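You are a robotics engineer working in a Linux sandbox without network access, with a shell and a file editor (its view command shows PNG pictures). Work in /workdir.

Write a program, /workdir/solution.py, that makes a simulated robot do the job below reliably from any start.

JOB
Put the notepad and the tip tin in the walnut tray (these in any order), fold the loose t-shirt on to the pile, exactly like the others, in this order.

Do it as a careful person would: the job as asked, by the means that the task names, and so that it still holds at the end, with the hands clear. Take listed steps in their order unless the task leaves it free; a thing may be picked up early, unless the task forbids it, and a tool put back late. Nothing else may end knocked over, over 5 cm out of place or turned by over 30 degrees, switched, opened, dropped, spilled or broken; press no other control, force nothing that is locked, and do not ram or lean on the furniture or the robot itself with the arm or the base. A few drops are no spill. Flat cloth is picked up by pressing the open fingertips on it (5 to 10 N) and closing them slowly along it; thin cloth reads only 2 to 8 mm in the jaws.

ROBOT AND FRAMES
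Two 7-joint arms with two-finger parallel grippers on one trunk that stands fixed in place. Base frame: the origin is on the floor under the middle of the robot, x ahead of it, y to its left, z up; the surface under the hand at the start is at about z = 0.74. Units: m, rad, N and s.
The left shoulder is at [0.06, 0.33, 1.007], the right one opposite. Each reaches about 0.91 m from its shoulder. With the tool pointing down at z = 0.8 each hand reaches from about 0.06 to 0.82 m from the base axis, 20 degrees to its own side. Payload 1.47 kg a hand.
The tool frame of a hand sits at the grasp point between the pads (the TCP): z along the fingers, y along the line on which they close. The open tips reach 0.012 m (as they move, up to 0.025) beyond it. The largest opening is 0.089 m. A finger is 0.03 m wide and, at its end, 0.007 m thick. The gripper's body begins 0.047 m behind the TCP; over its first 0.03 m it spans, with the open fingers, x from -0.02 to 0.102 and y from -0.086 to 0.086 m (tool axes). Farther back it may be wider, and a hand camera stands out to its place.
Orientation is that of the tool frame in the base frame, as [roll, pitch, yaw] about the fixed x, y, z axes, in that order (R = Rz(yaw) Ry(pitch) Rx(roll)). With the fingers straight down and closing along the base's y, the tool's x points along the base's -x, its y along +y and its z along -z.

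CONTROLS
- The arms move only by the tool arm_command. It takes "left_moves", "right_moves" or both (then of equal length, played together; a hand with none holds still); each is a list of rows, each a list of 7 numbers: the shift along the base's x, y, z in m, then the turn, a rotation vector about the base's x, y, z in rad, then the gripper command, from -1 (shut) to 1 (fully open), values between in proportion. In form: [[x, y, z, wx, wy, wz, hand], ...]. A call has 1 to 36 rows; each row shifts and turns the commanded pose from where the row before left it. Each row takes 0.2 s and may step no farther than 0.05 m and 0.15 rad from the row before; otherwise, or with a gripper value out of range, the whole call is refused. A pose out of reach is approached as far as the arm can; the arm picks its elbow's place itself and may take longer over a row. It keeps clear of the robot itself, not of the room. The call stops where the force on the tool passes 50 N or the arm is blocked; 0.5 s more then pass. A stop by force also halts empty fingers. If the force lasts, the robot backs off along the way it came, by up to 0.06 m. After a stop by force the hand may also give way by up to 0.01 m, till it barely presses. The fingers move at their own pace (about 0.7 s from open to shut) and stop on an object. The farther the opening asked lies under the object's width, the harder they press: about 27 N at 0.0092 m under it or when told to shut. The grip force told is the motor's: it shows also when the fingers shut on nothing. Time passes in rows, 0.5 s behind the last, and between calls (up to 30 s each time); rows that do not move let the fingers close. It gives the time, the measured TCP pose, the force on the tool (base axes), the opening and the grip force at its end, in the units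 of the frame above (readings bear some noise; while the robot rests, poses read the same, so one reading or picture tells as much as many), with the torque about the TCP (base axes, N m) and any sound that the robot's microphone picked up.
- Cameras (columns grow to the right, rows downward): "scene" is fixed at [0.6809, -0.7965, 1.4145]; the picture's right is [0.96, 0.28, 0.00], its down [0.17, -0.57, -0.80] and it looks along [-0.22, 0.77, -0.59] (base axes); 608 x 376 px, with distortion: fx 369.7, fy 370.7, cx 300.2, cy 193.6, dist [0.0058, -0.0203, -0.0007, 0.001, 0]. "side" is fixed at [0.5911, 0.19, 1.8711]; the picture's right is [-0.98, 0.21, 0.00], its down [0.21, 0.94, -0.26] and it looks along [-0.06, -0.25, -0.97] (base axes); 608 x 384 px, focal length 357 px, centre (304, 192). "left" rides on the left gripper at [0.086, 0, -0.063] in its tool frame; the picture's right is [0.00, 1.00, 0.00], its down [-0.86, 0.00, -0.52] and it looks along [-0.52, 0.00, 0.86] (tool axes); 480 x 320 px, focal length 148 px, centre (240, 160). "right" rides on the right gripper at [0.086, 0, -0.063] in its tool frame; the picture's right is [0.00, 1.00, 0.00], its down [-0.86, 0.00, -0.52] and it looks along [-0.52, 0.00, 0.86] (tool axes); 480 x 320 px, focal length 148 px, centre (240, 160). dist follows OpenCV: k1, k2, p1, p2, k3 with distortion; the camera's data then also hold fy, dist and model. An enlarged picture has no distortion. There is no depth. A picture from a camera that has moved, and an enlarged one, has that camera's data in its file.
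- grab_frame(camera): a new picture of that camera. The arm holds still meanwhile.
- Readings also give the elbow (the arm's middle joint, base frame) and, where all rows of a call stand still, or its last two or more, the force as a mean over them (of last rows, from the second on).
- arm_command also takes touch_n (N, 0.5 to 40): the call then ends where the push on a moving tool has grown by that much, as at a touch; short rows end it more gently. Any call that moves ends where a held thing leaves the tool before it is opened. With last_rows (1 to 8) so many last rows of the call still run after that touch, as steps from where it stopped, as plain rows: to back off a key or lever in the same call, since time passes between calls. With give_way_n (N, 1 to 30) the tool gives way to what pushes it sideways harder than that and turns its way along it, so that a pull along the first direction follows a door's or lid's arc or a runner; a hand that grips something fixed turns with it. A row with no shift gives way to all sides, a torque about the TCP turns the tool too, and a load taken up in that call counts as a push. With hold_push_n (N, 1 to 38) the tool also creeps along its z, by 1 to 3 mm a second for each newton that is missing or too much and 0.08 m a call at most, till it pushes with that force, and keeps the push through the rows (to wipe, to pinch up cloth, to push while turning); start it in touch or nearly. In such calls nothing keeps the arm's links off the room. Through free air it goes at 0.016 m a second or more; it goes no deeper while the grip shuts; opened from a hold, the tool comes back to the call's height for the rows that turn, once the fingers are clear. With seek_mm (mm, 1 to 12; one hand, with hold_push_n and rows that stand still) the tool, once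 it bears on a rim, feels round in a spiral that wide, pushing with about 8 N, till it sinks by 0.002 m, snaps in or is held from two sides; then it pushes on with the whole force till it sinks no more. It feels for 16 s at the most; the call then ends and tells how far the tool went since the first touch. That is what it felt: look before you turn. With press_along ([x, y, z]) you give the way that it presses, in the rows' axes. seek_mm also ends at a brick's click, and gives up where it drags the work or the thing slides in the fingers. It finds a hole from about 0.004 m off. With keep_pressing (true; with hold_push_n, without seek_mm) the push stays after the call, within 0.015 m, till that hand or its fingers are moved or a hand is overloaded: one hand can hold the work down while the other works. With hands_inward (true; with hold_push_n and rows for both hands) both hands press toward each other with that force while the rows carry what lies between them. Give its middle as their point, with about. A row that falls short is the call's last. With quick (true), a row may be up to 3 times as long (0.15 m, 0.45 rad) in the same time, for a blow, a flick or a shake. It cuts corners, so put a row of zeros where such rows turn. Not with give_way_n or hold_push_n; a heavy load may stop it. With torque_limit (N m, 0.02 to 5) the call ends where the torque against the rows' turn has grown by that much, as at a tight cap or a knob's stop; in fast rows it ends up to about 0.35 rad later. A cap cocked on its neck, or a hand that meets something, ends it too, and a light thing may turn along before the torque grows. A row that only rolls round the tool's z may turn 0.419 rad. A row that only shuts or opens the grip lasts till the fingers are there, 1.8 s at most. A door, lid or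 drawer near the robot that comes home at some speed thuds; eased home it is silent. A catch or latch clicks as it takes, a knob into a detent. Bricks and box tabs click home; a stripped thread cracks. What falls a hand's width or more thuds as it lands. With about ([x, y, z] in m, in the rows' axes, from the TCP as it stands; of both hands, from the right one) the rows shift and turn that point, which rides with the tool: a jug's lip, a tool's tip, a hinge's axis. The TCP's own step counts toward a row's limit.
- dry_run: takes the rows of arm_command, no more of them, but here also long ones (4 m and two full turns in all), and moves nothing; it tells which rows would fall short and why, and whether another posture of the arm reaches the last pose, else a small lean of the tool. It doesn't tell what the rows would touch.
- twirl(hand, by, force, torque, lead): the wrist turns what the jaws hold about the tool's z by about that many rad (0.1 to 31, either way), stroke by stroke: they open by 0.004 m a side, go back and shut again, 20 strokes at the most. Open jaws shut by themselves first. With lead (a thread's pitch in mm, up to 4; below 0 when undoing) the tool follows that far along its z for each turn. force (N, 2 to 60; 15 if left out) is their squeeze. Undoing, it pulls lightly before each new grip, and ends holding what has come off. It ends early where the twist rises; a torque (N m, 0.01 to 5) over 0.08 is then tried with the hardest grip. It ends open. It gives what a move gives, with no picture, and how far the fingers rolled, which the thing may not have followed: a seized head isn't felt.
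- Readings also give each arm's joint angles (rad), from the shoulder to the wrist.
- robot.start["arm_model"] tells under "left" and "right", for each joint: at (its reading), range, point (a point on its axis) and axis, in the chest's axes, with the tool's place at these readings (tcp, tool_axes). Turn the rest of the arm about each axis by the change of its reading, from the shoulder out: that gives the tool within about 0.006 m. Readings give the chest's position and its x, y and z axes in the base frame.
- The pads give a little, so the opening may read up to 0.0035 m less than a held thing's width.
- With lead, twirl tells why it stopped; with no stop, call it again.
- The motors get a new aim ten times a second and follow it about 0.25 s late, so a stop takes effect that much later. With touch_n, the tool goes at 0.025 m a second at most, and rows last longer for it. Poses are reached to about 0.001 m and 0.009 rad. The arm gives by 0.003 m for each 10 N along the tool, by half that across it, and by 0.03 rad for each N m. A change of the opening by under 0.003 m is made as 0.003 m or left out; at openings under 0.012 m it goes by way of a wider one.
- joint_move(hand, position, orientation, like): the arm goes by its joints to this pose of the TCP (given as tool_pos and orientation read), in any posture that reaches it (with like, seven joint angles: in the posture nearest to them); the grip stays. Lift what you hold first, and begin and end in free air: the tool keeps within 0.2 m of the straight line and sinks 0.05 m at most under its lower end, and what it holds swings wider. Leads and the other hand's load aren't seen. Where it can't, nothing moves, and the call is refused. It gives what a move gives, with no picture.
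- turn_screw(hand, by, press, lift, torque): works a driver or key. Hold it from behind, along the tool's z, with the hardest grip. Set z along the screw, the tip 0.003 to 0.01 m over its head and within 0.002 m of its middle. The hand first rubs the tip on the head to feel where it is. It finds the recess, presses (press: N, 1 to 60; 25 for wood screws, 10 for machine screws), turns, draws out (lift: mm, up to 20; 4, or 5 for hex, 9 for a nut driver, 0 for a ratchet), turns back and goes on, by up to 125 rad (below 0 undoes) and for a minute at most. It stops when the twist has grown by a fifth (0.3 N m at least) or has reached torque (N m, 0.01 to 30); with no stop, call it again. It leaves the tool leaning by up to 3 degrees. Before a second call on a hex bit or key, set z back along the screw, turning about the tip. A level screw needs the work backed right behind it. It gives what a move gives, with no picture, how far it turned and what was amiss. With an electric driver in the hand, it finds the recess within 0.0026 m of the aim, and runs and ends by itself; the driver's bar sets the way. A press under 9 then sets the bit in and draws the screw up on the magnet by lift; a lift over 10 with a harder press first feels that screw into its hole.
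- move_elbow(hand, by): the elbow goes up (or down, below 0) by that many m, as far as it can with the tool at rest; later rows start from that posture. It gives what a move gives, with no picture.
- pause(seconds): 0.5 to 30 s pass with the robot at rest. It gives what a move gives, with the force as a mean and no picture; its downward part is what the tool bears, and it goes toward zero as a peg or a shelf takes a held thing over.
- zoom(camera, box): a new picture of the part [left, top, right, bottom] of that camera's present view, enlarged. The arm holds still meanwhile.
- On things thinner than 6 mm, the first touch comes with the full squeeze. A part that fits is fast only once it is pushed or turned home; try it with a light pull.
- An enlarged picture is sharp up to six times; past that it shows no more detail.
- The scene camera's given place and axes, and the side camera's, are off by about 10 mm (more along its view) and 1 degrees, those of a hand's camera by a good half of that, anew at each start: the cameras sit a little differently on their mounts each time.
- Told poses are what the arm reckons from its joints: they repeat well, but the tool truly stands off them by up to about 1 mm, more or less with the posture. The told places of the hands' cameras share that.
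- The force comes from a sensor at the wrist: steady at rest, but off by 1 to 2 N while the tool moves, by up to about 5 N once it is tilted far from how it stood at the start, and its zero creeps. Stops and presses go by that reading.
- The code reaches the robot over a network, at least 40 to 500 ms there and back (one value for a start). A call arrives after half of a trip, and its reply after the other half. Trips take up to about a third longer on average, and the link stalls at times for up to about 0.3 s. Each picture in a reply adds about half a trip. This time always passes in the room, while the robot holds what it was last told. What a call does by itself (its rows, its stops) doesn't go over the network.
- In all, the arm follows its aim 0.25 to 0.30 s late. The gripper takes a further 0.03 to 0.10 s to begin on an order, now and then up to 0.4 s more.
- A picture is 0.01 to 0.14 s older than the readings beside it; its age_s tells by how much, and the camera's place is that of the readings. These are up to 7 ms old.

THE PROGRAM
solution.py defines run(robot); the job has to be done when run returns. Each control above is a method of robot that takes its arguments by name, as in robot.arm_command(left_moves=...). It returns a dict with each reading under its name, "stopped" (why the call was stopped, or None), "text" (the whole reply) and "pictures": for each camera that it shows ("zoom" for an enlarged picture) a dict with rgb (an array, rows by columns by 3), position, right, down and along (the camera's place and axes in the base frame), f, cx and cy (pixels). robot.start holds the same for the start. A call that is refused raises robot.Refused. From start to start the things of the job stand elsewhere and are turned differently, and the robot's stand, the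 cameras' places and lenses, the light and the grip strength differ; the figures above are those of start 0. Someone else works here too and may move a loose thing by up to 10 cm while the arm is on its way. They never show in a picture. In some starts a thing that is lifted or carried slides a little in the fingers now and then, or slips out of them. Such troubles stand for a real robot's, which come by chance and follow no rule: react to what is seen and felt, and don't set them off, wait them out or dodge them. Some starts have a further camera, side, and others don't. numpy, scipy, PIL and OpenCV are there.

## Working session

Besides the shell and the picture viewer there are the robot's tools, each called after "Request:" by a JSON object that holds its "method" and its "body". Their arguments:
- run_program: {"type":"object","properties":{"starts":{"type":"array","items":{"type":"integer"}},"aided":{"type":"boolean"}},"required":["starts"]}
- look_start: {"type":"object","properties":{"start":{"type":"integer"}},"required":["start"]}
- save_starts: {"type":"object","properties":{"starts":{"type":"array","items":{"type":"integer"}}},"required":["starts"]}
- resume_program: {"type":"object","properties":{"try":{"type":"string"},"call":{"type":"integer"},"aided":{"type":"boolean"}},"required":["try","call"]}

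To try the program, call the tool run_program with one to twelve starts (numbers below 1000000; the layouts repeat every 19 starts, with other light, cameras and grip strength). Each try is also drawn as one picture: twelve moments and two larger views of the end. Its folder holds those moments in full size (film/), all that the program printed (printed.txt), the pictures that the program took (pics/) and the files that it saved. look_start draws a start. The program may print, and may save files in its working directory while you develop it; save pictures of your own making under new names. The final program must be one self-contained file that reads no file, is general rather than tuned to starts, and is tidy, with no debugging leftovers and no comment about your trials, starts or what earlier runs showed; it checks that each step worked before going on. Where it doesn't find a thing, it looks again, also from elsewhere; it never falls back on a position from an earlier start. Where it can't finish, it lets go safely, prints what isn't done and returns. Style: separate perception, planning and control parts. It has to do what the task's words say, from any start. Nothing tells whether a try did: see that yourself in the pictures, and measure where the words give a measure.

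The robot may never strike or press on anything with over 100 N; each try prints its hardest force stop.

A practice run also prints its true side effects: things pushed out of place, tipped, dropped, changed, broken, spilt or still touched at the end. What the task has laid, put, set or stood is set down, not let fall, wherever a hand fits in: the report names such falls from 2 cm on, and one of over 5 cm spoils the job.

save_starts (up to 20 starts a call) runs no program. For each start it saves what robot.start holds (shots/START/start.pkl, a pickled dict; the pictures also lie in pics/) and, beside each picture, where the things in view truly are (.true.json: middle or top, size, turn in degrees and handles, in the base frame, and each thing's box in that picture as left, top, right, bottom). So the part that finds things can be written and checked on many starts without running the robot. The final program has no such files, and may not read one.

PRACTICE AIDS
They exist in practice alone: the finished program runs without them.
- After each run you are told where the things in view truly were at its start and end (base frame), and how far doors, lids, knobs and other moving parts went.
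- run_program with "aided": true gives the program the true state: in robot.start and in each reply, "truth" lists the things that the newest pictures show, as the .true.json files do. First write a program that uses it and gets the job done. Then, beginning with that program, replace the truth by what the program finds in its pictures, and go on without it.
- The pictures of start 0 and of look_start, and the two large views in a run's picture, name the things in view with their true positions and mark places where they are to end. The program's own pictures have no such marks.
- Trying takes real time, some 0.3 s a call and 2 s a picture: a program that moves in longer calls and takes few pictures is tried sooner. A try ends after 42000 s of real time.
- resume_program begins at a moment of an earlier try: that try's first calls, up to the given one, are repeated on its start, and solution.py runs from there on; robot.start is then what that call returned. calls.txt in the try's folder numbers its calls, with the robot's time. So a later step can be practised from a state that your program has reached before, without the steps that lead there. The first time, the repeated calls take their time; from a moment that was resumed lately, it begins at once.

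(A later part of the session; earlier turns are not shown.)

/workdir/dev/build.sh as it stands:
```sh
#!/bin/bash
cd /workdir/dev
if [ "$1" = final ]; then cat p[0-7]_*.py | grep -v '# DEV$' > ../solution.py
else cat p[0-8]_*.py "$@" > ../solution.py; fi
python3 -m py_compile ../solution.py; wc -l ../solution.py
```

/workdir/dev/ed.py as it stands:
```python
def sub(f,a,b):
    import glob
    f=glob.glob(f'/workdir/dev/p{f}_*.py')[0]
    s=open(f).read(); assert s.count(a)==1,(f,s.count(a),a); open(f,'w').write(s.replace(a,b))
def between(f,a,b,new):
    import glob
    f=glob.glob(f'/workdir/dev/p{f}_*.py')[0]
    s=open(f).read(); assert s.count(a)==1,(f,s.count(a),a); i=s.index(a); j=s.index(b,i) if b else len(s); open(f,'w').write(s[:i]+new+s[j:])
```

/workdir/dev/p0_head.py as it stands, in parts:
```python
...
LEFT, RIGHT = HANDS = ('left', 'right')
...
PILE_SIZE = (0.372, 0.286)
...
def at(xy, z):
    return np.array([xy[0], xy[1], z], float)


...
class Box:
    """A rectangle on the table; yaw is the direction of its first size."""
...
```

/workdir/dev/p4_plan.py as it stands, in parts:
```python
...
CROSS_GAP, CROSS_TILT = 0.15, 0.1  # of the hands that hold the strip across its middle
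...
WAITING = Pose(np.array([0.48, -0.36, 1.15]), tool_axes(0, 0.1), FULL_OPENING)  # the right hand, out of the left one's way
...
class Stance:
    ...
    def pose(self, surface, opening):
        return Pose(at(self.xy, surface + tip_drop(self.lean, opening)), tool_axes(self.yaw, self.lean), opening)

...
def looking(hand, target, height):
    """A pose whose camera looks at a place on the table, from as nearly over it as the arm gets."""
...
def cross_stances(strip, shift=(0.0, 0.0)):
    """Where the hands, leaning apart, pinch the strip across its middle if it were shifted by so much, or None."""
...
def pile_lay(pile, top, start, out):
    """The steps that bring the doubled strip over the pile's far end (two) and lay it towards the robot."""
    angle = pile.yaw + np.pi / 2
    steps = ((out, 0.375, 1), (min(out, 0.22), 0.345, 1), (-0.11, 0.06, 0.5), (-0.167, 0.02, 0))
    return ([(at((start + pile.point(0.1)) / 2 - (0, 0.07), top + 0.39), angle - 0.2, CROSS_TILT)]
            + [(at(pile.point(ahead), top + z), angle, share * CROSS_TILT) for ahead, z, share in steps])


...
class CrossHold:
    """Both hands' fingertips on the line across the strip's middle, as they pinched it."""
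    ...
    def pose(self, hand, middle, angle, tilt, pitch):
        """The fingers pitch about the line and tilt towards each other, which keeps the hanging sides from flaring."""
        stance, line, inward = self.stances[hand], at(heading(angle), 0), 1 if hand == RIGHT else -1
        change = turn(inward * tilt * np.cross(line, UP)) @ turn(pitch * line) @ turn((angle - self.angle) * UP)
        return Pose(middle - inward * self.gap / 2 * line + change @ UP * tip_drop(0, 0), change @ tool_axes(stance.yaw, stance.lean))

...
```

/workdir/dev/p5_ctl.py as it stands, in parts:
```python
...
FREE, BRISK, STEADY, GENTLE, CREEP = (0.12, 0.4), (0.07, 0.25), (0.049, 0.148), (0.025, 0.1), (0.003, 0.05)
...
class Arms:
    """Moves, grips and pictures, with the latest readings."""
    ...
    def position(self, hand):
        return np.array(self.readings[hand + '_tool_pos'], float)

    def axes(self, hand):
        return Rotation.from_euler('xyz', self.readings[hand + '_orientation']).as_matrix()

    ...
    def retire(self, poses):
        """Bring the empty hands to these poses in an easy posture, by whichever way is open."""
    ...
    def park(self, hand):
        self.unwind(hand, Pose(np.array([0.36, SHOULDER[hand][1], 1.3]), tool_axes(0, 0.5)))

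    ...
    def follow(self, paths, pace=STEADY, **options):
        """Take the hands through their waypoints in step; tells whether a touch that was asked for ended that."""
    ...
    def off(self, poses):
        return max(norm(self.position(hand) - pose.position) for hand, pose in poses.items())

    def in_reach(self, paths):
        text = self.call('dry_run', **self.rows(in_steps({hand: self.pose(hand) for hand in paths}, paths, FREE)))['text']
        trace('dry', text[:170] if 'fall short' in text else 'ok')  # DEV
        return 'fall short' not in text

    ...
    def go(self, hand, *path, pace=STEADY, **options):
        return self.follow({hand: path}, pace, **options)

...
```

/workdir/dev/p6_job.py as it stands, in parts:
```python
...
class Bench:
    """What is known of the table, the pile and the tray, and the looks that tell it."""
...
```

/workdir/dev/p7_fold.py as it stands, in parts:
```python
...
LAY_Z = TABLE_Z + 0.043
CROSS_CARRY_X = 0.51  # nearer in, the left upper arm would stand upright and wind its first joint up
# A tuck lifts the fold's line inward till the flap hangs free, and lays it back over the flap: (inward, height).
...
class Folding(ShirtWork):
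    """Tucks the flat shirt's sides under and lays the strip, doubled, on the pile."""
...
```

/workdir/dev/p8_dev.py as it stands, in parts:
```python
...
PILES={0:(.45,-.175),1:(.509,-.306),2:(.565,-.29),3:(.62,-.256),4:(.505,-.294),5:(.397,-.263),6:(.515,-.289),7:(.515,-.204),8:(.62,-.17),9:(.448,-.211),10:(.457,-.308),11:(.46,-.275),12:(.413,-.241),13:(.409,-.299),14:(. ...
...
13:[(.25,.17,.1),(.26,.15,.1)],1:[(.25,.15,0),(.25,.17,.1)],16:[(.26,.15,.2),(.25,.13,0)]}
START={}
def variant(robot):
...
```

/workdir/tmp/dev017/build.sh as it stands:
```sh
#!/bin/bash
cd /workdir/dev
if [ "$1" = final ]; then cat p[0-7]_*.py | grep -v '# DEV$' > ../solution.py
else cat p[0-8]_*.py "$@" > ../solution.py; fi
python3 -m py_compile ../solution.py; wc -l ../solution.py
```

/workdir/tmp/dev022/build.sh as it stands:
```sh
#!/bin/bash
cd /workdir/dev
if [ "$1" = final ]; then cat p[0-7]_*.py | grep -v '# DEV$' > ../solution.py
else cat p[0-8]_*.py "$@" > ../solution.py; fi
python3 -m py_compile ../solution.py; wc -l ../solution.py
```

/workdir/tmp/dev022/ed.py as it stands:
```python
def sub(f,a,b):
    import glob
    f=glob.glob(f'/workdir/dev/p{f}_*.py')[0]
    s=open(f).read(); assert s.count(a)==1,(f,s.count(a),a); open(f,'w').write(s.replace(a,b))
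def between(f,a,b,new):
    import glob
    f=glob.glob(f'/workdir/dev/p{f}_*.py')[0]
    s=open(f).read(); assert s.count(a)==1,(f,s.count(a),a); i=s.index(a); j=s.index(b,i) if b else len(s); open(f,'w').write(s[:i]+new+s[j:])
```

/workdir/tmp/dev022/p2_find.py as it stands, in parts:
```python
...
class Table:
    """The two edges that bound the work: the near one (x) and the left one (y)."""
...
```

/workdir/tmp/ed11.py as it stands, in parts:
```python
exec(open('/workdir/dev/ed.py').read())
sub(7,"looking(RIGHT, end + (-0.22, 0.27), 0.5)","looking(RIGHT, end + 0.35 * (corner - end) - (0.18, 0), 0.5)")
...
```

```bash
cd /workdir; cat > tmp/air4.py <<'EOF'

def run(robot):
    arms=Arms(robot); out=open('air.txt','w')
    for h in (RIGHT,LEFT): arms.park(h)
    def J(name,r=''): print(f'  {name:6}',*[f"{arms.position(h).round(2)} {np.round(arms.readings[h+'_joint angles'],1)}" for h in HANDS],r,file=out,flush=True)
    def step(name,paths,pace=STEADY,show=True):
        for k in range(max(map(len,paths.values()))):
            p={h:[v[min(k,len(v)-1)]] for h,v in paths.items()}
            for q in p.values(): q[0].position[2]=max(q[0].position[2],0.9)
            try:
                t=arms.readings['t']; arms.follow(p,pace); off=arms.off({h:q[0] for h,q in p.items()})
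                if show: J(name,'dt %.1f'%(arms.readings['t']-t)+(' OFF %.3f'%off if off>0.004 else ''))
            except Mishap as e: J(name,e); return
    class S:
        length=0.685
        def sides(s,x): return (0.13,),(0.13,)
    sel=[(0,.23),(5,.18),(17,.18),(14,.28),(8,.38)] if 0.42<robot.start['left_tool_pos'][0]<0.43 else [(10,.23),(7,.28),(3,.38),(13,.18),(2,.33)]
    for lay,near in sel:
        b=Bench.__new__(Bench); b.arms=arms; b.pile_top=0.78; b.pile=Box(np.array(PILES[lay]),PILE_SIZE,0); b.table=Table(near,PILES[lay][1]+1.1)
        f=Folding(arms,b); print(lay,file=out)
        arms.retire({LEFT: looking(LEFT, (f.near + 0.3, f.beside + 0.38), 0.6), RIGHT: WAITING})
        arms.go(RIGHT, looking(RIGHT, b.pile.centre, 0.5), pace=FREE)
        s=S(); s.axis=Box(np.array([f.near+0.2,min(f.beside+0.70,0.68)]),(0.68,0.286),1.62)
        st=cross_stances(s); print(st,file=out)
        if not st: continue
        step('hover',{h:[q.pose(0.875,0.055)] for h,q in st.items()},FREE)
        print('  down ok',arms.in_reach({h:[q.pose(0.74,0.055)] for h,q in st.items()}),file=out)
        hold=CrossHold(st,0.15); pile,top=b.pile,b.pile_top
        middle, angle = (hold.stances[LEFT].xy + hold.stances[RIGHT].xy) / 2, hold.angle
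        over = np.maximum(middle, (CROSS_CARRY_X, -np.inf))
        step('lift',hold.paths([(at(over - (0, 0.05), 1.025), angle + 0.1, CROSS_TILT / 2),(at(over - (0, 0.13), top + 0.39), angle + 0.5, CROSS_TILT)]))
        for o in np.arange(0.235, 0.14, -0.012):
            paths=hold.paths(pile_lay(pile, top, over, o))
            if arms.in_reach(paths): break
        print('  out %.3f'%o,[paths[LEFT][k].axes[:,2].round(2) for k in range(5)],file=out)
        step('over',{h:p[:2] for h,p in paths.items()})
        step('lay',{h:p[2:] for h,p in paths.items()})
EOF
dev/build.sh ../tmp/air4.py
```

```text
1666 ../solution.py
```

Request:
{"method": "run_program", "body": {"starts": [0,10], "aided": true}}

```text
start 0: the program ran to its end; ended at 166 s after 90 calls; force stops 0; side effects: none; picture: runs/023_start0/film.png
truly, at the start (base frame, m): notepad middle [0.392, -0.128, 0.787], turned -78.0 degrees; walnut tray top [0.76, -0.24, 0.744], turned -90.0 degrees; tip tin middle [0.499, -0.213, 0.797], turned -92.0 degrees; staff t-shirt middle [0.502, 0.355, 0.784], its own corners (two of the hem, then the upper outer ends) [[0.535, 0.293, 0.741], [0.464, 0.491, 0.748], [0.542, 0.425, 0.741], [0.545, 0.385, 0.741]], the middle of its top edge [0.548, 0.444, 0.741], 14% lying open; folded red t-shirt middle [0.45, -0.175, 0.769], turned -91.0 degrees; folded red t-shirt middle [0.456, -0.185, 0.749], turned -94.0 degrees
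truly, at the end (base frame, m): notepad middle [0.392, -0.128, 0.787], turned -78.0 degrees; walnut tray top [0.76, -0.24, 0.744], turned -90.0 degrees; tip tin middle [0.499, -0.213, 0.797], turned -92.0 degrees; staff t-shirt middle [0.502, 0.355, 0.784], its own corners (two of the hem, then the upper outer ends) [[0.535, 0.293, 0.741], [0.464, 0.491, 0.748], [0.542, 0.425, 0.741], [0.545, 0.385, 0.741]], the middle of its top edge [0.548, 0.444, 0.741], 14% lying open; folded red t-shirt middle [0.45, -0.175, 0.769], turned -91.0 degrees; folded red t-shirt middle [0.456, -0.185, 0.749], turned -94.0 degrees; walnut tray middle [0.76, -0.24, 0.751], turned -90.0 degrees

start 10: the program ran to its end; ended at 155 s after 77 calls; force stops 0; side effects: none; picture: runs/023_start10/film.png
truly, at the start (base frame, m): notepad middle [0.397, -0.263, 0.787], turned -77.0 degrees; walnut tray top [0.76, -0.39, 0.744], turned -90.0 degrees; tip tin middle [0.506, -0.344, 0.797], turned -91.0 degrees; staff t-shirt middle [0.455, 0.106, 0.784], its own corners (two of the hem, then the upper outer ends) [[0.468, 0.038, 0.741], [0.458, 0.248, 0.748], [0.514, 0.162, 0.741], [0.505, 0.123, 0.741]], the middle of its top edge [0.525, 0.178, 0.741], 14% lying open; folded red t-shirt middle [0.457, -0.308, 0.769], turned -89.0 degrees; folded red t-shirt middle [0.463, -0.316, 0.749], turned -92.0 degrees; walnut tray middle [0.76, -0.39, 0.751], turned -90.0 degrees
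truly, at the end (base frame, m): notepad middle [0.397, -0.263, 0.787], turned -77.0 degrees; walnut tray top [0.76, -0.39, 0.744], turned -90.0 degrees; tip tin middle [0.506, -0.344, 0.797], turned -91.0 degrees; staff t-shirt middle [0.455, 0.106, 0.784], its own corners (two of the hem, then the upper outer ends) [[0.468, 0.038, 0.741], [0.458, 0.248, 0.748], [0.514, 0.162, 0.741], [0.505, 0.123, 0.741]], the middle of its top edge [0.525, 0.178, 0.741], 14% lying open; folded red t-shirt middle [0.457, -0.308, 0.769], turned -89.0 degrees; folded red t-shirt middle [0.463, -0.316, 0.749], turned -92.0 degrees; walnut tray middle [0.76, -0.39, 0.751], turned -90.0 degrees
```

```bash
cd /workdir; cat runs/023_start0/air.txt runs/023_start10/air.txt | sed 's/  */ /g' | cut -c1-220
```

```text
0
{'left': Stance(xy=array([0.541, 0.347]), yaw=0.04920367320510346, lean=-0.3), 'right': Stance(xy=array([0.391, 0.34 ]), yaw=0.04920367320510355, lean=0.3)}
 hover [0.54 0.35 0.9 ] [ 0.3 0.4 -0.4 1.8 0.1 1.3 -0.1] [0.39 0.34 0.9 ] [ 1.2 1.2 0.2 0.4 -0.5 1.4 1.2] dt 3.4
 down ok True
 lift [0.59 0.3 1.05] [-0.1 0.6 0.4 1. -0.2 2. 0.3] [0.43 0.28 1.05] [ 1. 0.7 0.2 0.9 -0.4 1.3 1.1] dt 3.1
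 lift [0.57 0.26 1.19] [-0.3 0.5 0.4 0.8 0.3 2. 0.7] [0.44 0.18 1.19] [ 1. 0.5 0.2 0.8 -0.6 1.6 0.5] dt 2.4
 out 0.235 [array([-0.08, -0.38, -0.92]), array([ 0.54, -0.37, -0.76]), array([ 0.46, -0.38, -0.8 ]), array([-0. , -0.34, -0.94]), array([-0. , -0.3 , -0.96])]
 over [0.55 0.09 1.19] [0. 0.3 0.4 1.1 0.3 1.7 1.8] [ 0.51 -0.06 1.2 ] [ 0.3 0. 0. 1.5 0.3 1.4 -1. ] dt 3.0
 over [ 0.67 -0.1 1.18] [ 0.4 0.5 0.3 1.1 -0.2 0.8 2.2] [ 0.67 -0.25 1.18] [ 0.2 0. -0.1 1.7 0.5 0.9 -1.8] dt 2.6
 lay [ 0.66 -0.1 1.15] [ 0.4 0.5 0.3 1.1 -0.1 0.9 2.2] [ 0.66 -0.25 1.15] [ 0.1 0. -0.1 1.7 0.5 0.9 -1.8] dt 1.7
 lay [ 0.34 -0.1 0.9 ] [0.5 0.1 0.5 2.3 0.3 0.6 2.2] [ 0.34 -0.25 0.9 ] [ 0.1 -0.6 -0.1 2.8 0.4 0.9 -1.7] dt 2.4
 lay [ 0.28 -0.1 0.9 ] [ 0.5 -0. 0.5 2.4 0.3 0.6 2.4] [ 0.28 -0.25 0.9 ] [ 0.1 -0.9 -0. 2.9 0.3 1.1 -1.6] dt 1.1
5
{'left': Stance(xy=array([0.541, 0.259]), yaw=0.04920367320510366, lean=-0.3), 'right': Stance(xy=array([0.391, 0.252]), yaw=0.04920367320510355, lean=0.25)}
 hover [0.54 0.26 0.9 ] [-0.3 0.4 0.5 1.7 -0.1 1.3 0.3] [0.39 0.25 0.9 ] [ 0.8 0.7 0.4 1.3 -0.5 1.1 1.3] dt 1.7
 down ok True
 lift [0.58 0.22 1.05] [-0.1 0.6 0.5 1. -0.1 1.9 0.5] [0.43 0.19 1.05] [ 0.7 0.5 0.4 1.3 -0.4 1.2 1. ] dt 2.3
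 lift [0.57 0.17 1.19] [-0.4 0.4 0.6 1.1 0.4 1.8 0.8] [0.44 0.09 1.19] [ 0.7 0.3 0.4 1.2 -0.6 1.6 0.5] dt 1.7
 out 0.235 [array([-0.08, -0.38, -0.92]), array([ 0.54, -0.37, -0.76]), array([ 0.46, -0.38, -0.8 ]), array([-0. , -0.34, -0.94]), array([-0. , -0.3 , -0.96])]
 over [0.52 0. 1.19] [0. 0.3 0.6 1.1 0.2 1.6 2. ] [ 0.49 -0.15 1.19] [ 0.3 -0.1 -0.1 1.6 0.3 1.5 -1.1] dt 2.3
 over [ 0.62 -0.19 1.18] [ 0.6 0.6 0.4 1. -0.4 0.9 2.4] [ 0.62 -0.34 1.18] [ 0.2 -0.1 -0.3 1.8 0.5 0.9 -1.9] dt 2.5
 lay [ 0.61 -0.19 1.15] [ 0.5 0.6 0.4 1. -0.3 1. 2.4] [ 0.61 -0.34 1.15] [ 0.2 -0.1 -0.4 1.8 0.5 1. -1.9] dt 2.0
 lay [ 0.29 -0.19 0.9 ] [0.5 0.2 0.6 2.1 0. 0.5 2.7] [ 0.29 -0.34 0.9 ] [-0. -0.8 -0.3 2.9 0.1 1.1 -1.8] dt 3.2
 lay [ 0.23 -0.19 0.9 ] [ 0.6 0.2 0.6 2.2 -0. 0.6 2.8] [ 0.23 -0.34 0.9 ] [-0.1 -1.2 -0.2 3. 0. 1.3 -1.8] dt 1.4
17
{'left': Stance(xy=array([0.541, 0.364]), yaw=0.04920367320510349, lean=-0.3), 'right': Stance(xy=array([0.391, 0.357]), yaw=0.14920367320510364, lean=0.39999999999999997)}
 hover [0.54 0.36 0.9 ] [-0.1 0.3 0.1 1.8 -0. 1.3 -0. ] [0.39 0.36 0.9 ] [ 1.1 1.1 0.2 0.6 -0.6 1.3 1.2] dt 2.7
 down ok True
 lift [0.59 0.32 1.05] [-0.1 0.6 0.3 1. -0.2 2. 0.3] [0.43 0.3 1.05] [ 0.9 0.7 0.3 1. -0.5 1.1 1.1] dt 2.8
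 lift [0.57 0.28 1.19] [-0.4 0.4 0.3 1. 0.4 1.9 0.6] [0.44 0.2 1.19] [ 1. 0.5 0.3 0.9 -0.7 1.6 0.4] dt 1.7
 out 0.235 [array([-0.08, -0.38, -0.92]), array([ 0.28, -0.39, -0.88]), array([ 0.1 , -0.39, -0.92]), array([-0. , -0.34, -0.94]), array([-0. , -0.3 , -0.96])]
 over [0.53 0.21 1.19] [-0.2 0.1 0.3 1.3 0.4 1.8 1.5] [0.5 0.05 1.2 ] [ 0.3 0.1 0.3 1.4 0.3 1.3 -0.9] dt 2.3
 over [0.65 0.12 1.18] [-0. 0.3 0.3 1.3 0.2 1.2 1.8] [ 0.65 -0.04 1.18] [ 0.2 0.4 0.2 1.2 0.3 1.2 -1.4] dt 2.2
 lay [0.64 0.12 1.15] [-0. 0.4 0.3 1.2 0.2 1.4 1.8] [ 0.64 -0.04 1.15] [ 0.2 0.5 0.2 1. 0.3 1.4 -1.3] dt 1.9
 lay [0.31 0.11 0.9 ] [ 0.1 -0.6 0.5 2.8 0.7 0.9 1.6] [ 0.31 -0.04 0.9 ] [ 0.3 -0.4 0.4 2.7 0.8 0.7 -1.6] dt 3.2
 lay [0.25 0.11 0.9 ] [ 0.2 -0.8 0.5 2.9 0.8 1. 1.7] [ 0.25 -0.04 0.9 ] [ 0.4 -0.5 0.5 2.8 0.8 0.8 -1.4] dt 1.1
14
{'left': Stance(xy=array([0.571, 0.364]), yaw=0.04920367320510349, lean=-0.3), 'right': Stance(xy=array([0.421, 0.357]), yaw=0.14920367320510364, lean=0.49999999999999994)}
 hover [0.57 0.36 0.9 ] [-0.2 0.4 0.2 1.6 -0.1 1.4 0. ] [0.42 0.36 0.9 ] [ 1.2 1.1 0.1 0.6 -0.6 1.2 1.2] dt 2.5
 down ok True
 lift [0.59 0.32 1.05] [-0.3 0.6 0.6 1. -0.2 1.9 0.3] [0.43 0.3 1.05] [ 1.1 0.7 0.1 1. -0.6 1.2 1.1] dt 2.9
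 lift [0.57 0.28 1.19] [-0.5 0.4 0.6 1. 0.3 1.9 0.6] [0.44 0.2 1.19] [ 1. 0.4 0.2 1.1 -0.7 1.4 0.5] dt 2.3
 out 0.235 [array([-0.08, -0.38, -0.92]), array([ 0.46, -0.38, -0.8 ]), array([ 0.37, -0.38, -0.85]), array([-0. , -0.34, -0.94]), array([-0. , -0.3 , -0.96])]
 over [0.57 0.19 1.2 ] [-0.3 0.4 0.5 1. 0.2 1.8 1.6] [0.54 0.04 1.2 ] [ 0.4 0.2 0.1 1.3 0.5 1.3 -1. ] dt 3.0
 over [0.73 0.09 1.18] [0. 0.5 0.4 1.1 0. 1. 1.8] [ 0.73 -0.06 1.18] [ 0.2 0.5 0.1 1. 0.5 1.1 -1.6] dt 2.4
 lay [0.72 0.09 1.15] [-0. 0.5 0.4 1.1 0.1 1.1 1.8] [ 0.72 -0.07 1.15] [ 0.2 0.5 0.1 1.1 0.5 1.1 -1.6] dt 1.7
 lay [0.4 0.09 0.9 ] [-0. -0.2 0.5 2.5 0.6 0.8 1.6] [ 0.4 -0.06 0.9 ] [ 0.3 -0.1 0.2 2.5 0.8 0.8 -1.8] dt 2.5
 lay [0.34 0.09 0.9 ] [-0. -0.4 0.6 2.6 0.7 0.8 1.7] [ 0.34 -0.06 0.9 ] [ 0.3 -0.3 0.3 2.6 0.8 0.7 -1.7] dt 1.8
8
{'left': Stance(xy=array([0.671, 0.352]), yaw=0.04920367320510351, lean=-0.3), 'right': Stance(xy=array([0.521, 0.345]), yaw=0.5492036732051035, lean=0.5499999999999999)}
 hover [0.67 0.35 0.9 ] [-0. 0.9 0. 0.9 0. 1.7 0. ] [0.52 0.34 0.9 ] [ 1. 1.1 0. 0.7 -0.3 0.8 0.6] dt 2.1
 down ok True
 lift [0.66 0.33 1. ] [-0.2 1. 0.5 0.5 -0.1 2. 0.2] [0.51 0.29 1.04] [ 1.1 1. -0.3 0.4 -0.2 1.3 0.3] dt 23.7 OFF 0.048
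 lift [0.65 0.27 1.19] [-0.6 0.6 0.7 0.8 0.4 1.7 0.6] [0.52 0.2 1.19] [ 1.2 0.7 -0.4 0.8 -0.3 1.4 -0.2] dt 2.6
 out 0.235 [array([ 0.29, -0.45, -0.85]), array([ 0.95, -0.3 , -0.04]), array([ 0.92, -0.32, -0.22]), array([-0. , -0.34, -0.94]), array([-0. , -0.3 , -0.96])]
 over [0.66 0.1 1.19] [-0.2 0.4 0.6 1.2 0.2 1.2 1.6] [ 0.63 -0.05 1.19] [ 0.5 0.3 -0.3 1.2 0.6 1.3 -1.8] dt 3.0
 over [ 0.83 -0.09 1.16] [ 0.8 1.1 -0.9 0.8 -0.3 -0.1 2.7] [ 0.83 -0.25 1.16] [-0.7 0.7 1.1 1.5 0.5 0.1 -3.1] dt 3.7
 lay [ 0.82 -0.1 1.13] [ 0.7 0.9 -0.5 1. -0.4 -0. 2.5] [ 0.82 -0.25 1.13] [-0.7 0.6 1. 1.5 0.4 0.3 -2.8] dt 1.1
 lay [ 0.51 -0.09 0.9 ] [0.4 0.4 0.3 1.8 0.2 0.7 2.1] [ 0.51 -0.25 0.9 ] [-0.8 0.3 0.8 2. 0.3 1.2 -2.2] dt 3.2
 lay [ 0.45 -0.1 0.9 ] [0.5 0.3 0.3 1.9 0.2 0.7 2.2] [ 0.45 -0.25 0.9 ] [-0.9 0.1 0.8 2.2 0.4 1.2 -2.3] dt 1.9
10
{'left': Stance(xy=array([0.541, 0.214]), yaw=0.04920367320510349, lean=-0.3), 'right': Stance(xy=array([0.391, 0.207]), yaw=0.04920367320510355, lean=0.25)}
 hover [0.54 0.21 0.9 ] [-0.2 0.4 0.5 1.7 -0.1 1.3 0.4] [0.39 0.21 0.9 ] [ 0.8 0.5 0.3 1.6 -0.5 1. 1.3] dt 2.6 OFF 0.005
 down ok True
 lift [0.58 0.18 1.05] [-0.1 0.6 0.5 1. -0. 1.8 0.5] [0.43 0.15 1.05] [ 0.8 0.4 0.3 1.4 -0.4 1.3 1. ] dt 2.6
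 lift [0.57 0.13 1.19] [-0.3 0.4 0.6 1.1 0.4 1.7 0.8] [0.44 0.05 1.19] [ 0.7 0.1 0.3 1.4 -0.5 1.5 0.4] dt 1.7
 out 0.235 [array([ 0.02, -0.4 , -0.92]), array([ 0.85, -0.34, -0.4 ]), array([ 0.75, -0.35, -0.56]), array([-0. , -0.34, -0.94]), array([-0. , -0.3 , -0.96])]
 over [ 0.55 -0.04 1.19] [0.2 0.4 0.5 1. 0.1 1.5 2. ] [ 0.52 -0.19 1.19] [ 0.5 -0.2 -0.3 1.6 0.2 1.4 -1.2] dt 2.5
 over [ 0.67 -0.23 1.17] [ 0.8 0.7 0. 1. -0.9 0.5 2.8] [ 0.67 -0.38 1.17] [ 0.9 -0.2 -0.9 2. 1.1 0.3 -2.7] dt 3.3
 lay [ 0.66 -0.23 1.14] [ 0.7 0.7 0.2 1. -0.7 0.6 2.7] [ 0.66 -0.38 1.14] [ 0.7 -0.1 -0.9 2. 0.8 0.5 -2.4] dt 1.3
 lay [ 0.35 -0.23 0.9 ] [ 0.6 0.5 0.5 1.8 -0.1 0.6 2.7] [ 0.35 -0.38 0.9 ] [ 0.2 -0.5 -0.6 2.7 0. 1. -1.9] dt 3.4
 lay [ 0.29 -0.23 0.9 ] [ 0.7 0.4 0.5 1.9 -0.1 0.6 2.8] [ 0.29 -0.38 0.9 ] [ 0.1 -0.8 -0.5 2.8 -0.1 1.1 -1.8] dt 1.1
7
{'left': Stance(xy=array([0.571, 0.318]), yaw=0.04920367320510351, lean=-0.3), 'right': Stance(xy=array([0.421, 0.311]), yaw=0.04920367320510355, lean=0.25)}
 hover [0.57 0.32 0.9 ] [-0.4 0.5 0.6 1.6 -0.2 1.4 0.2] [0.42 0.31 0.9 ] [ 1.1 1. 0.2 0.7 -0.4 1.3 1.2] dt 2.8
 down ok True
 lift [0.58 0.27 1.05] [-0.2 0.6 0.5 1. -0.2 2. 0.4] [0.43 0.25 1.05] [ 0.9 0.6 0.2 1.1 -0.3 1.2 1. ] dt 2.8
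 lift [0.57 0.23 1.19] [-0.3 0.5 0.6 0.8 0.3 2. 0.8] [0.44 0.15 1.19] [ 1. 0.5 0.2 0.9 -0.5 1.7 0.5] dt 1.8
 out 0.235 [array([ 0.02, -0.4 , -0.92]), array([ 0.75, -0.35, -0.56]), array([ 0.69, -0.36, -0.63]), array([-0. , -0.34, -0.94]), array([-0. , -0.3 , -0.96])]
 over [0.58 0.06 1.19] [-0. 0.3 0.5 1.1 0.2 1.6 1.8] [ 0.55 -0.09 1.19] [ 0.3 0. 0. 1.4 0.2 1.4 -1. ] dt 3.2
 over [ 0.73 -0.13 1.17] [ 0.5 0.7 0.2 1. -0.5 0.5 2.4] [ 0.73 -0.28 1.17] [ 0.1 0.1 -0.1 1.7 0.7 0.5 -2.1] dt 2.9
 lay [ 0.72 -0.13 1.14] [ 0.5 0.6 0.3 1.1 -0.5 0.6 2.4] [ 0.72 -0.28 1.14] [ 0.1 0.1 -0.1 1.8 0.6 0.5 -2.1] dt 1.8
 lay [ 0.4 -0.13 0.9 ] [0.3 0.3 0.6 2. 0.1 0.6 2.4] [ 0.41 -0.28 0.9 ] [ 0.1 -0.3 -0.1 2.6 0.3 0.9 -1.8] dt 2.6
 lay [ 0.35 -0.13 0.9 ] [0.4 0.2 0.6 2.1 0.1 0.6 2.4] [ 0.35 -0.28 0.9 ] [ 0.1 -0.6 -0.1 2.8 0.3 0.9 -1.7] dt 1.3
3
{'left': Stance(xy=array([0.671, 0.266]), yaw=0.04920367320510363, lean=-0.3), 'right': Stance(xy=array([0.521, 0.259]), yaw=0.04920367320510355, lean=0.25)}
 hover [0.67 0.27 0.9 ] [-0.2 1. 0.7 0.8 -0.5 1.7 0.3] [0.52 0.26 0.9 ] [ 1. 1.1 -0. 0.6 -0.2 1.3 0.9] dt 3.9
 down ok True
 lift [0.67 0.25 0.95] [-0.1 1. 0.7 0.6 -0.4 1.9 0.3] [0.52 0.24 0.96] [ 1. 1.1 -0.1 0.4 -0.2 1.5 0.9] a move ended early (stopped in row 3 (left hand): the arm was blocked (arm near the other arm); the commanded pose is
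 out 0.175 [array([ 0.29, -0.45, -0.85]), array([ 0.95, -0.28, 0.15]), array([ 0.95, -0.28, 0.15]), array([-0. , -0.34, -0.94]), array([-0. , -0.3 , -0.96])]
 over [0.66 0.01 1.19] [-0. 0.5 0.7 1. -0.1 1.2 1.9] [ 0.63 -0.14 1.19] [ 0.4 0.1 -0.1 1.5 0.2 1.1 -1.2] dt 5.1
 over [ 0.77 -0.18 1.15] [ 1.1 1.4 -1.6 0.9 0.1 -0.1 3.1] [ 0.77 -0.33 1.15] [-0.6 0.6 0.6 1.8 -0.5 -0.9 -1.5] dt 4.9
 lay [ 0.77 -0.18 1.12] [ 1.1 1.5 -1.7 0.9 0.2 -0.1 3.1] [ 0.77 -0.33 1.12] [-0.6 0.7 0.5 1.9 -0.5 -1. -1.5] dt 1.7
 lay [ 0.51 -0.18 0.9 ] [ 0.9 0.6 -0.1 1.5 0.4 0.8 2.1] [ 0.51 -0.33 0.9 ] [-0.3 0.5 0.1 1.6 -2.9 -1.1 1.3] dt 4.3
 lay [ 0.45 -0.18 0.9 ] [ 1. 0.5 -0.2 1.6 0.4 0.8 2.2] [ 0.45 -0.33 0.9 ] [-0.2 0.3 0.1 1.8 -2.9 -1. 1.2] dt 1.3
13
{'left': Stance(xy=array([0.541, 0.223]), yaw=0.04920367320510355, lean=-0.3), 'right': Stance(xy=array([0.391, 0.216]), yaw=0.04920367320510355, lean=0.25)}
 hover [0.54 0.22 0.9 ] [-0.3 0.4 0.5 1.7 -0.1 1.3 0.3] [0.39 0.22 0.9 ] [ 0.8 0.6 0.4 1.5 -0.5 1. 1.3] dt 1.8
 down ok True
 lift [0.58 0.19 1.05] [-0.1 0.6 0.5 1. -0. 1.8 0.5] [0.43 0.16 1.05] [ 0.7 0.4 0.4 1.4 -0.5 1.3 1. ] dt 1.8 OFF 0.004
 lift [0.57 0.14 1.19] [-0.3 0.4 0.6 1.1 0.4 1.7 0.8] [0.44 0.06 1.19] [ 0.6 0.1 0.4 1.4 -0.6 1.5 0.5] dt 1.6
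 out 0.235 [array([ 0.02, -0.4 , -0.92]), array([ 0.69, -0.36, -0.63]), array([ 0.62, -0.37, -0.7 ]), array([-0. , -0.34, -0.94]), array([-0. , -0.3 , -0.96])]
 over [ 0.52 -0.03 1.2 ] [0.1 0.3 0.5 1.1 0.2 1.5 2. ] [ 0.49 -0.18 1.2 ] [ 0.4 -0.2 -0.2 1.7 0.2 1.4 -1.2] dt 3.2
 over [ 0.63 -0.22 1.17] [ 0.7 0.6 0.3 1. -0.6 0.8 2.6] [ 0.63 -0.38 1.17] [ 0.5 -0.2 -0.6 2. 0.6 0.7 -2.1] dt 2.7
 lay [ 0.61 -0.22 1.15] [ 0.6 0.6 0.3 1. -0.6 0.8 2.6] [ 0.61 -0.38 1.14] [ 0.4 -0.2 -0.6 2. 0.5 0.7 -2.1] dt 1.0
 lay [ 0.3 -0.22 0.9 ] [ 0.6 0.4 0.6 2. -0.1 0.6 2.8] [ 0.3 -0.38 0.9 ] [ 0. -0.7 -0.5 2.8 -0. 1.1 -1.9] dt 3.5
 lay [ 0.24 -0.22 0.9 ] [ 0.6 0.3 0.6 2. -0.2 0.6 2.9] [ 0.24 -0.37 0.9 ] [-0.1 -1. -0.4 3. -0.1 1.3 -1.8] dt 1.2
2
{'left': Stance(xy=array([0.621, 0.232]), yaw=0.04920367320510363, lean=-0.3), 'right': Stance(xy=array([0.471, 0.225]), yaw=0.04920367320510355, lean=0.25)}
 hover [0.62 0.23 0.9 ] [0.1 0.7 0.1 1.3 0. 1.5 0.2] [0.47 0.23 0.9 ] [ 0.9 0.7 0.1 1.3 -0.3 1. 1.1] dt 2.8
 down ok True
 lift [0.62 0.2 1.05] [-0.1 0.7 0.4 0.9 0.2 1.8 0.3] [0.47 0.17 1.05] [ 1. 0.7 0. 0.8 -0.4 1.6 0.9] dt 1.8
 lift [0.6 0.15 1.19] [-0.2 0.4 0.4 1. 0.5 1.7 0.7] [0.47 0.07 1.19] [ 1. 0.3 0. 1.2 -0.6 1.6 0.4] dt 2.4
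 out 0.223 [array([ 0.2 , -0.43, -0.88]), array([ 0.95, -0.28, 0.15]), array([ 0.95, -0.28, 0.15]), array([-0. , -0.34, -0.94]), array([-0. , -0.3 , -0.96])]
 over [ 0.61 -0.02 1.19] [0.3 0.4 0.3 1. 0.2 1.3 1.9] [ 0.58 -0.18 1.19] [ 0.6 -0.1 -0.4 1.6 0.2 1.2 -1.2] dt 3.4
 over [ 0.76 -0.22 1.15] [ 1. 1.4 -1.7 0.6 0.1 0.1 3.1] [ 0.76 -0.36 1.15] [ 2. -1.2 -1.6 2. -0.1 -0.6 -2.7] dt 3.0
 lay [ 0.76 -0.21 1.12] [ 1.1 1.5 -1.8 0.8 0.2 0. 3.1] [ 0.76 -0.36 1.12] [ 2. -1.3 -1.6 2. -0.2 -0.7 -2.7] dt 1.8
 lay [ 0.46 -0.21 0.9 ] [ 1.2 0.6 -0.3 1.5 0.6 0.8 2.1] [ 0.45 -0.37 0.9 ] [ 0.7 -0.2 -0.9 2.4 0.2 0.9 -1.9] dt 3.9
 lay [ 0.4 -0.22 0.9 ] [ 1.3 0.5 -0.4 1.7 0.5 0.8 2.2] [ 0.4 -0.36 0.9 ] [ 0.5 -0.4 -0.8 2.6 -0. 0.9 -1.7] dt 2.2
```

```bash
cd /workdir; cat > tmp/ed12.py <<'EOF'
exec(open('/workdir/dev/ed.py').read())
sub(7,"over = np.maximum(middle, (CROSS_CARRY_X, -np.inf))","over = np.array([CROSS_CARRY_X, middle[1]])")
sub(7,"CROSS_CARRY_X = 0.51  # nearer in, the left upper arm would stand upright and wind its first joint up","CROSS_CARRY_X = 0.51  # nearer in, the left arm winds its first joint up; farther out, it falls short")
between(8,"VAR={0:","START={}",'''B=(.25,.15,.1)
VAR={4:[B,(.25,.13,.1)],6:[(.25,.13,.1),(.26,.15,.2)],9:[(.25,.15,0),(.25,.17,.1)],11:[(.25,.15,.2),B],12:[(.25,.17,.1),(.25,.15,0)],15:[B,(.25,.15,.2)],
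18:[(.26,.15,.2),(.25,.13,0)],2:[B,(.25,.15,.2)],3:[B,(.25,.15,.2)],8:[B,(.25,.15,0)],14:[B,(.25,.13,.1)],17:[B,(.25,.17,.1)]}
''')
EOF
python3 tmp/ed12.py; dev/build.sh; python3 tmp/mock.py | tail -3; rm -rf tmp/dev024; cp -r dev tmp/dev024; df -h /workdir | tail -1
```

```text
1629 ../solution.py
True ['022_start35:k07_see']
True ['022_start35:k04_diag']
Box(centre=array([0.457, 0.565]), size=(0.68, 0.286), yaw=1.6370697607035476) Box(centre=array([0.457, 0.565]), size=(0.68, 0.286), yaw=1.6368949355287223)
/dev/vda        252G  2.1G   80G   3% /
```

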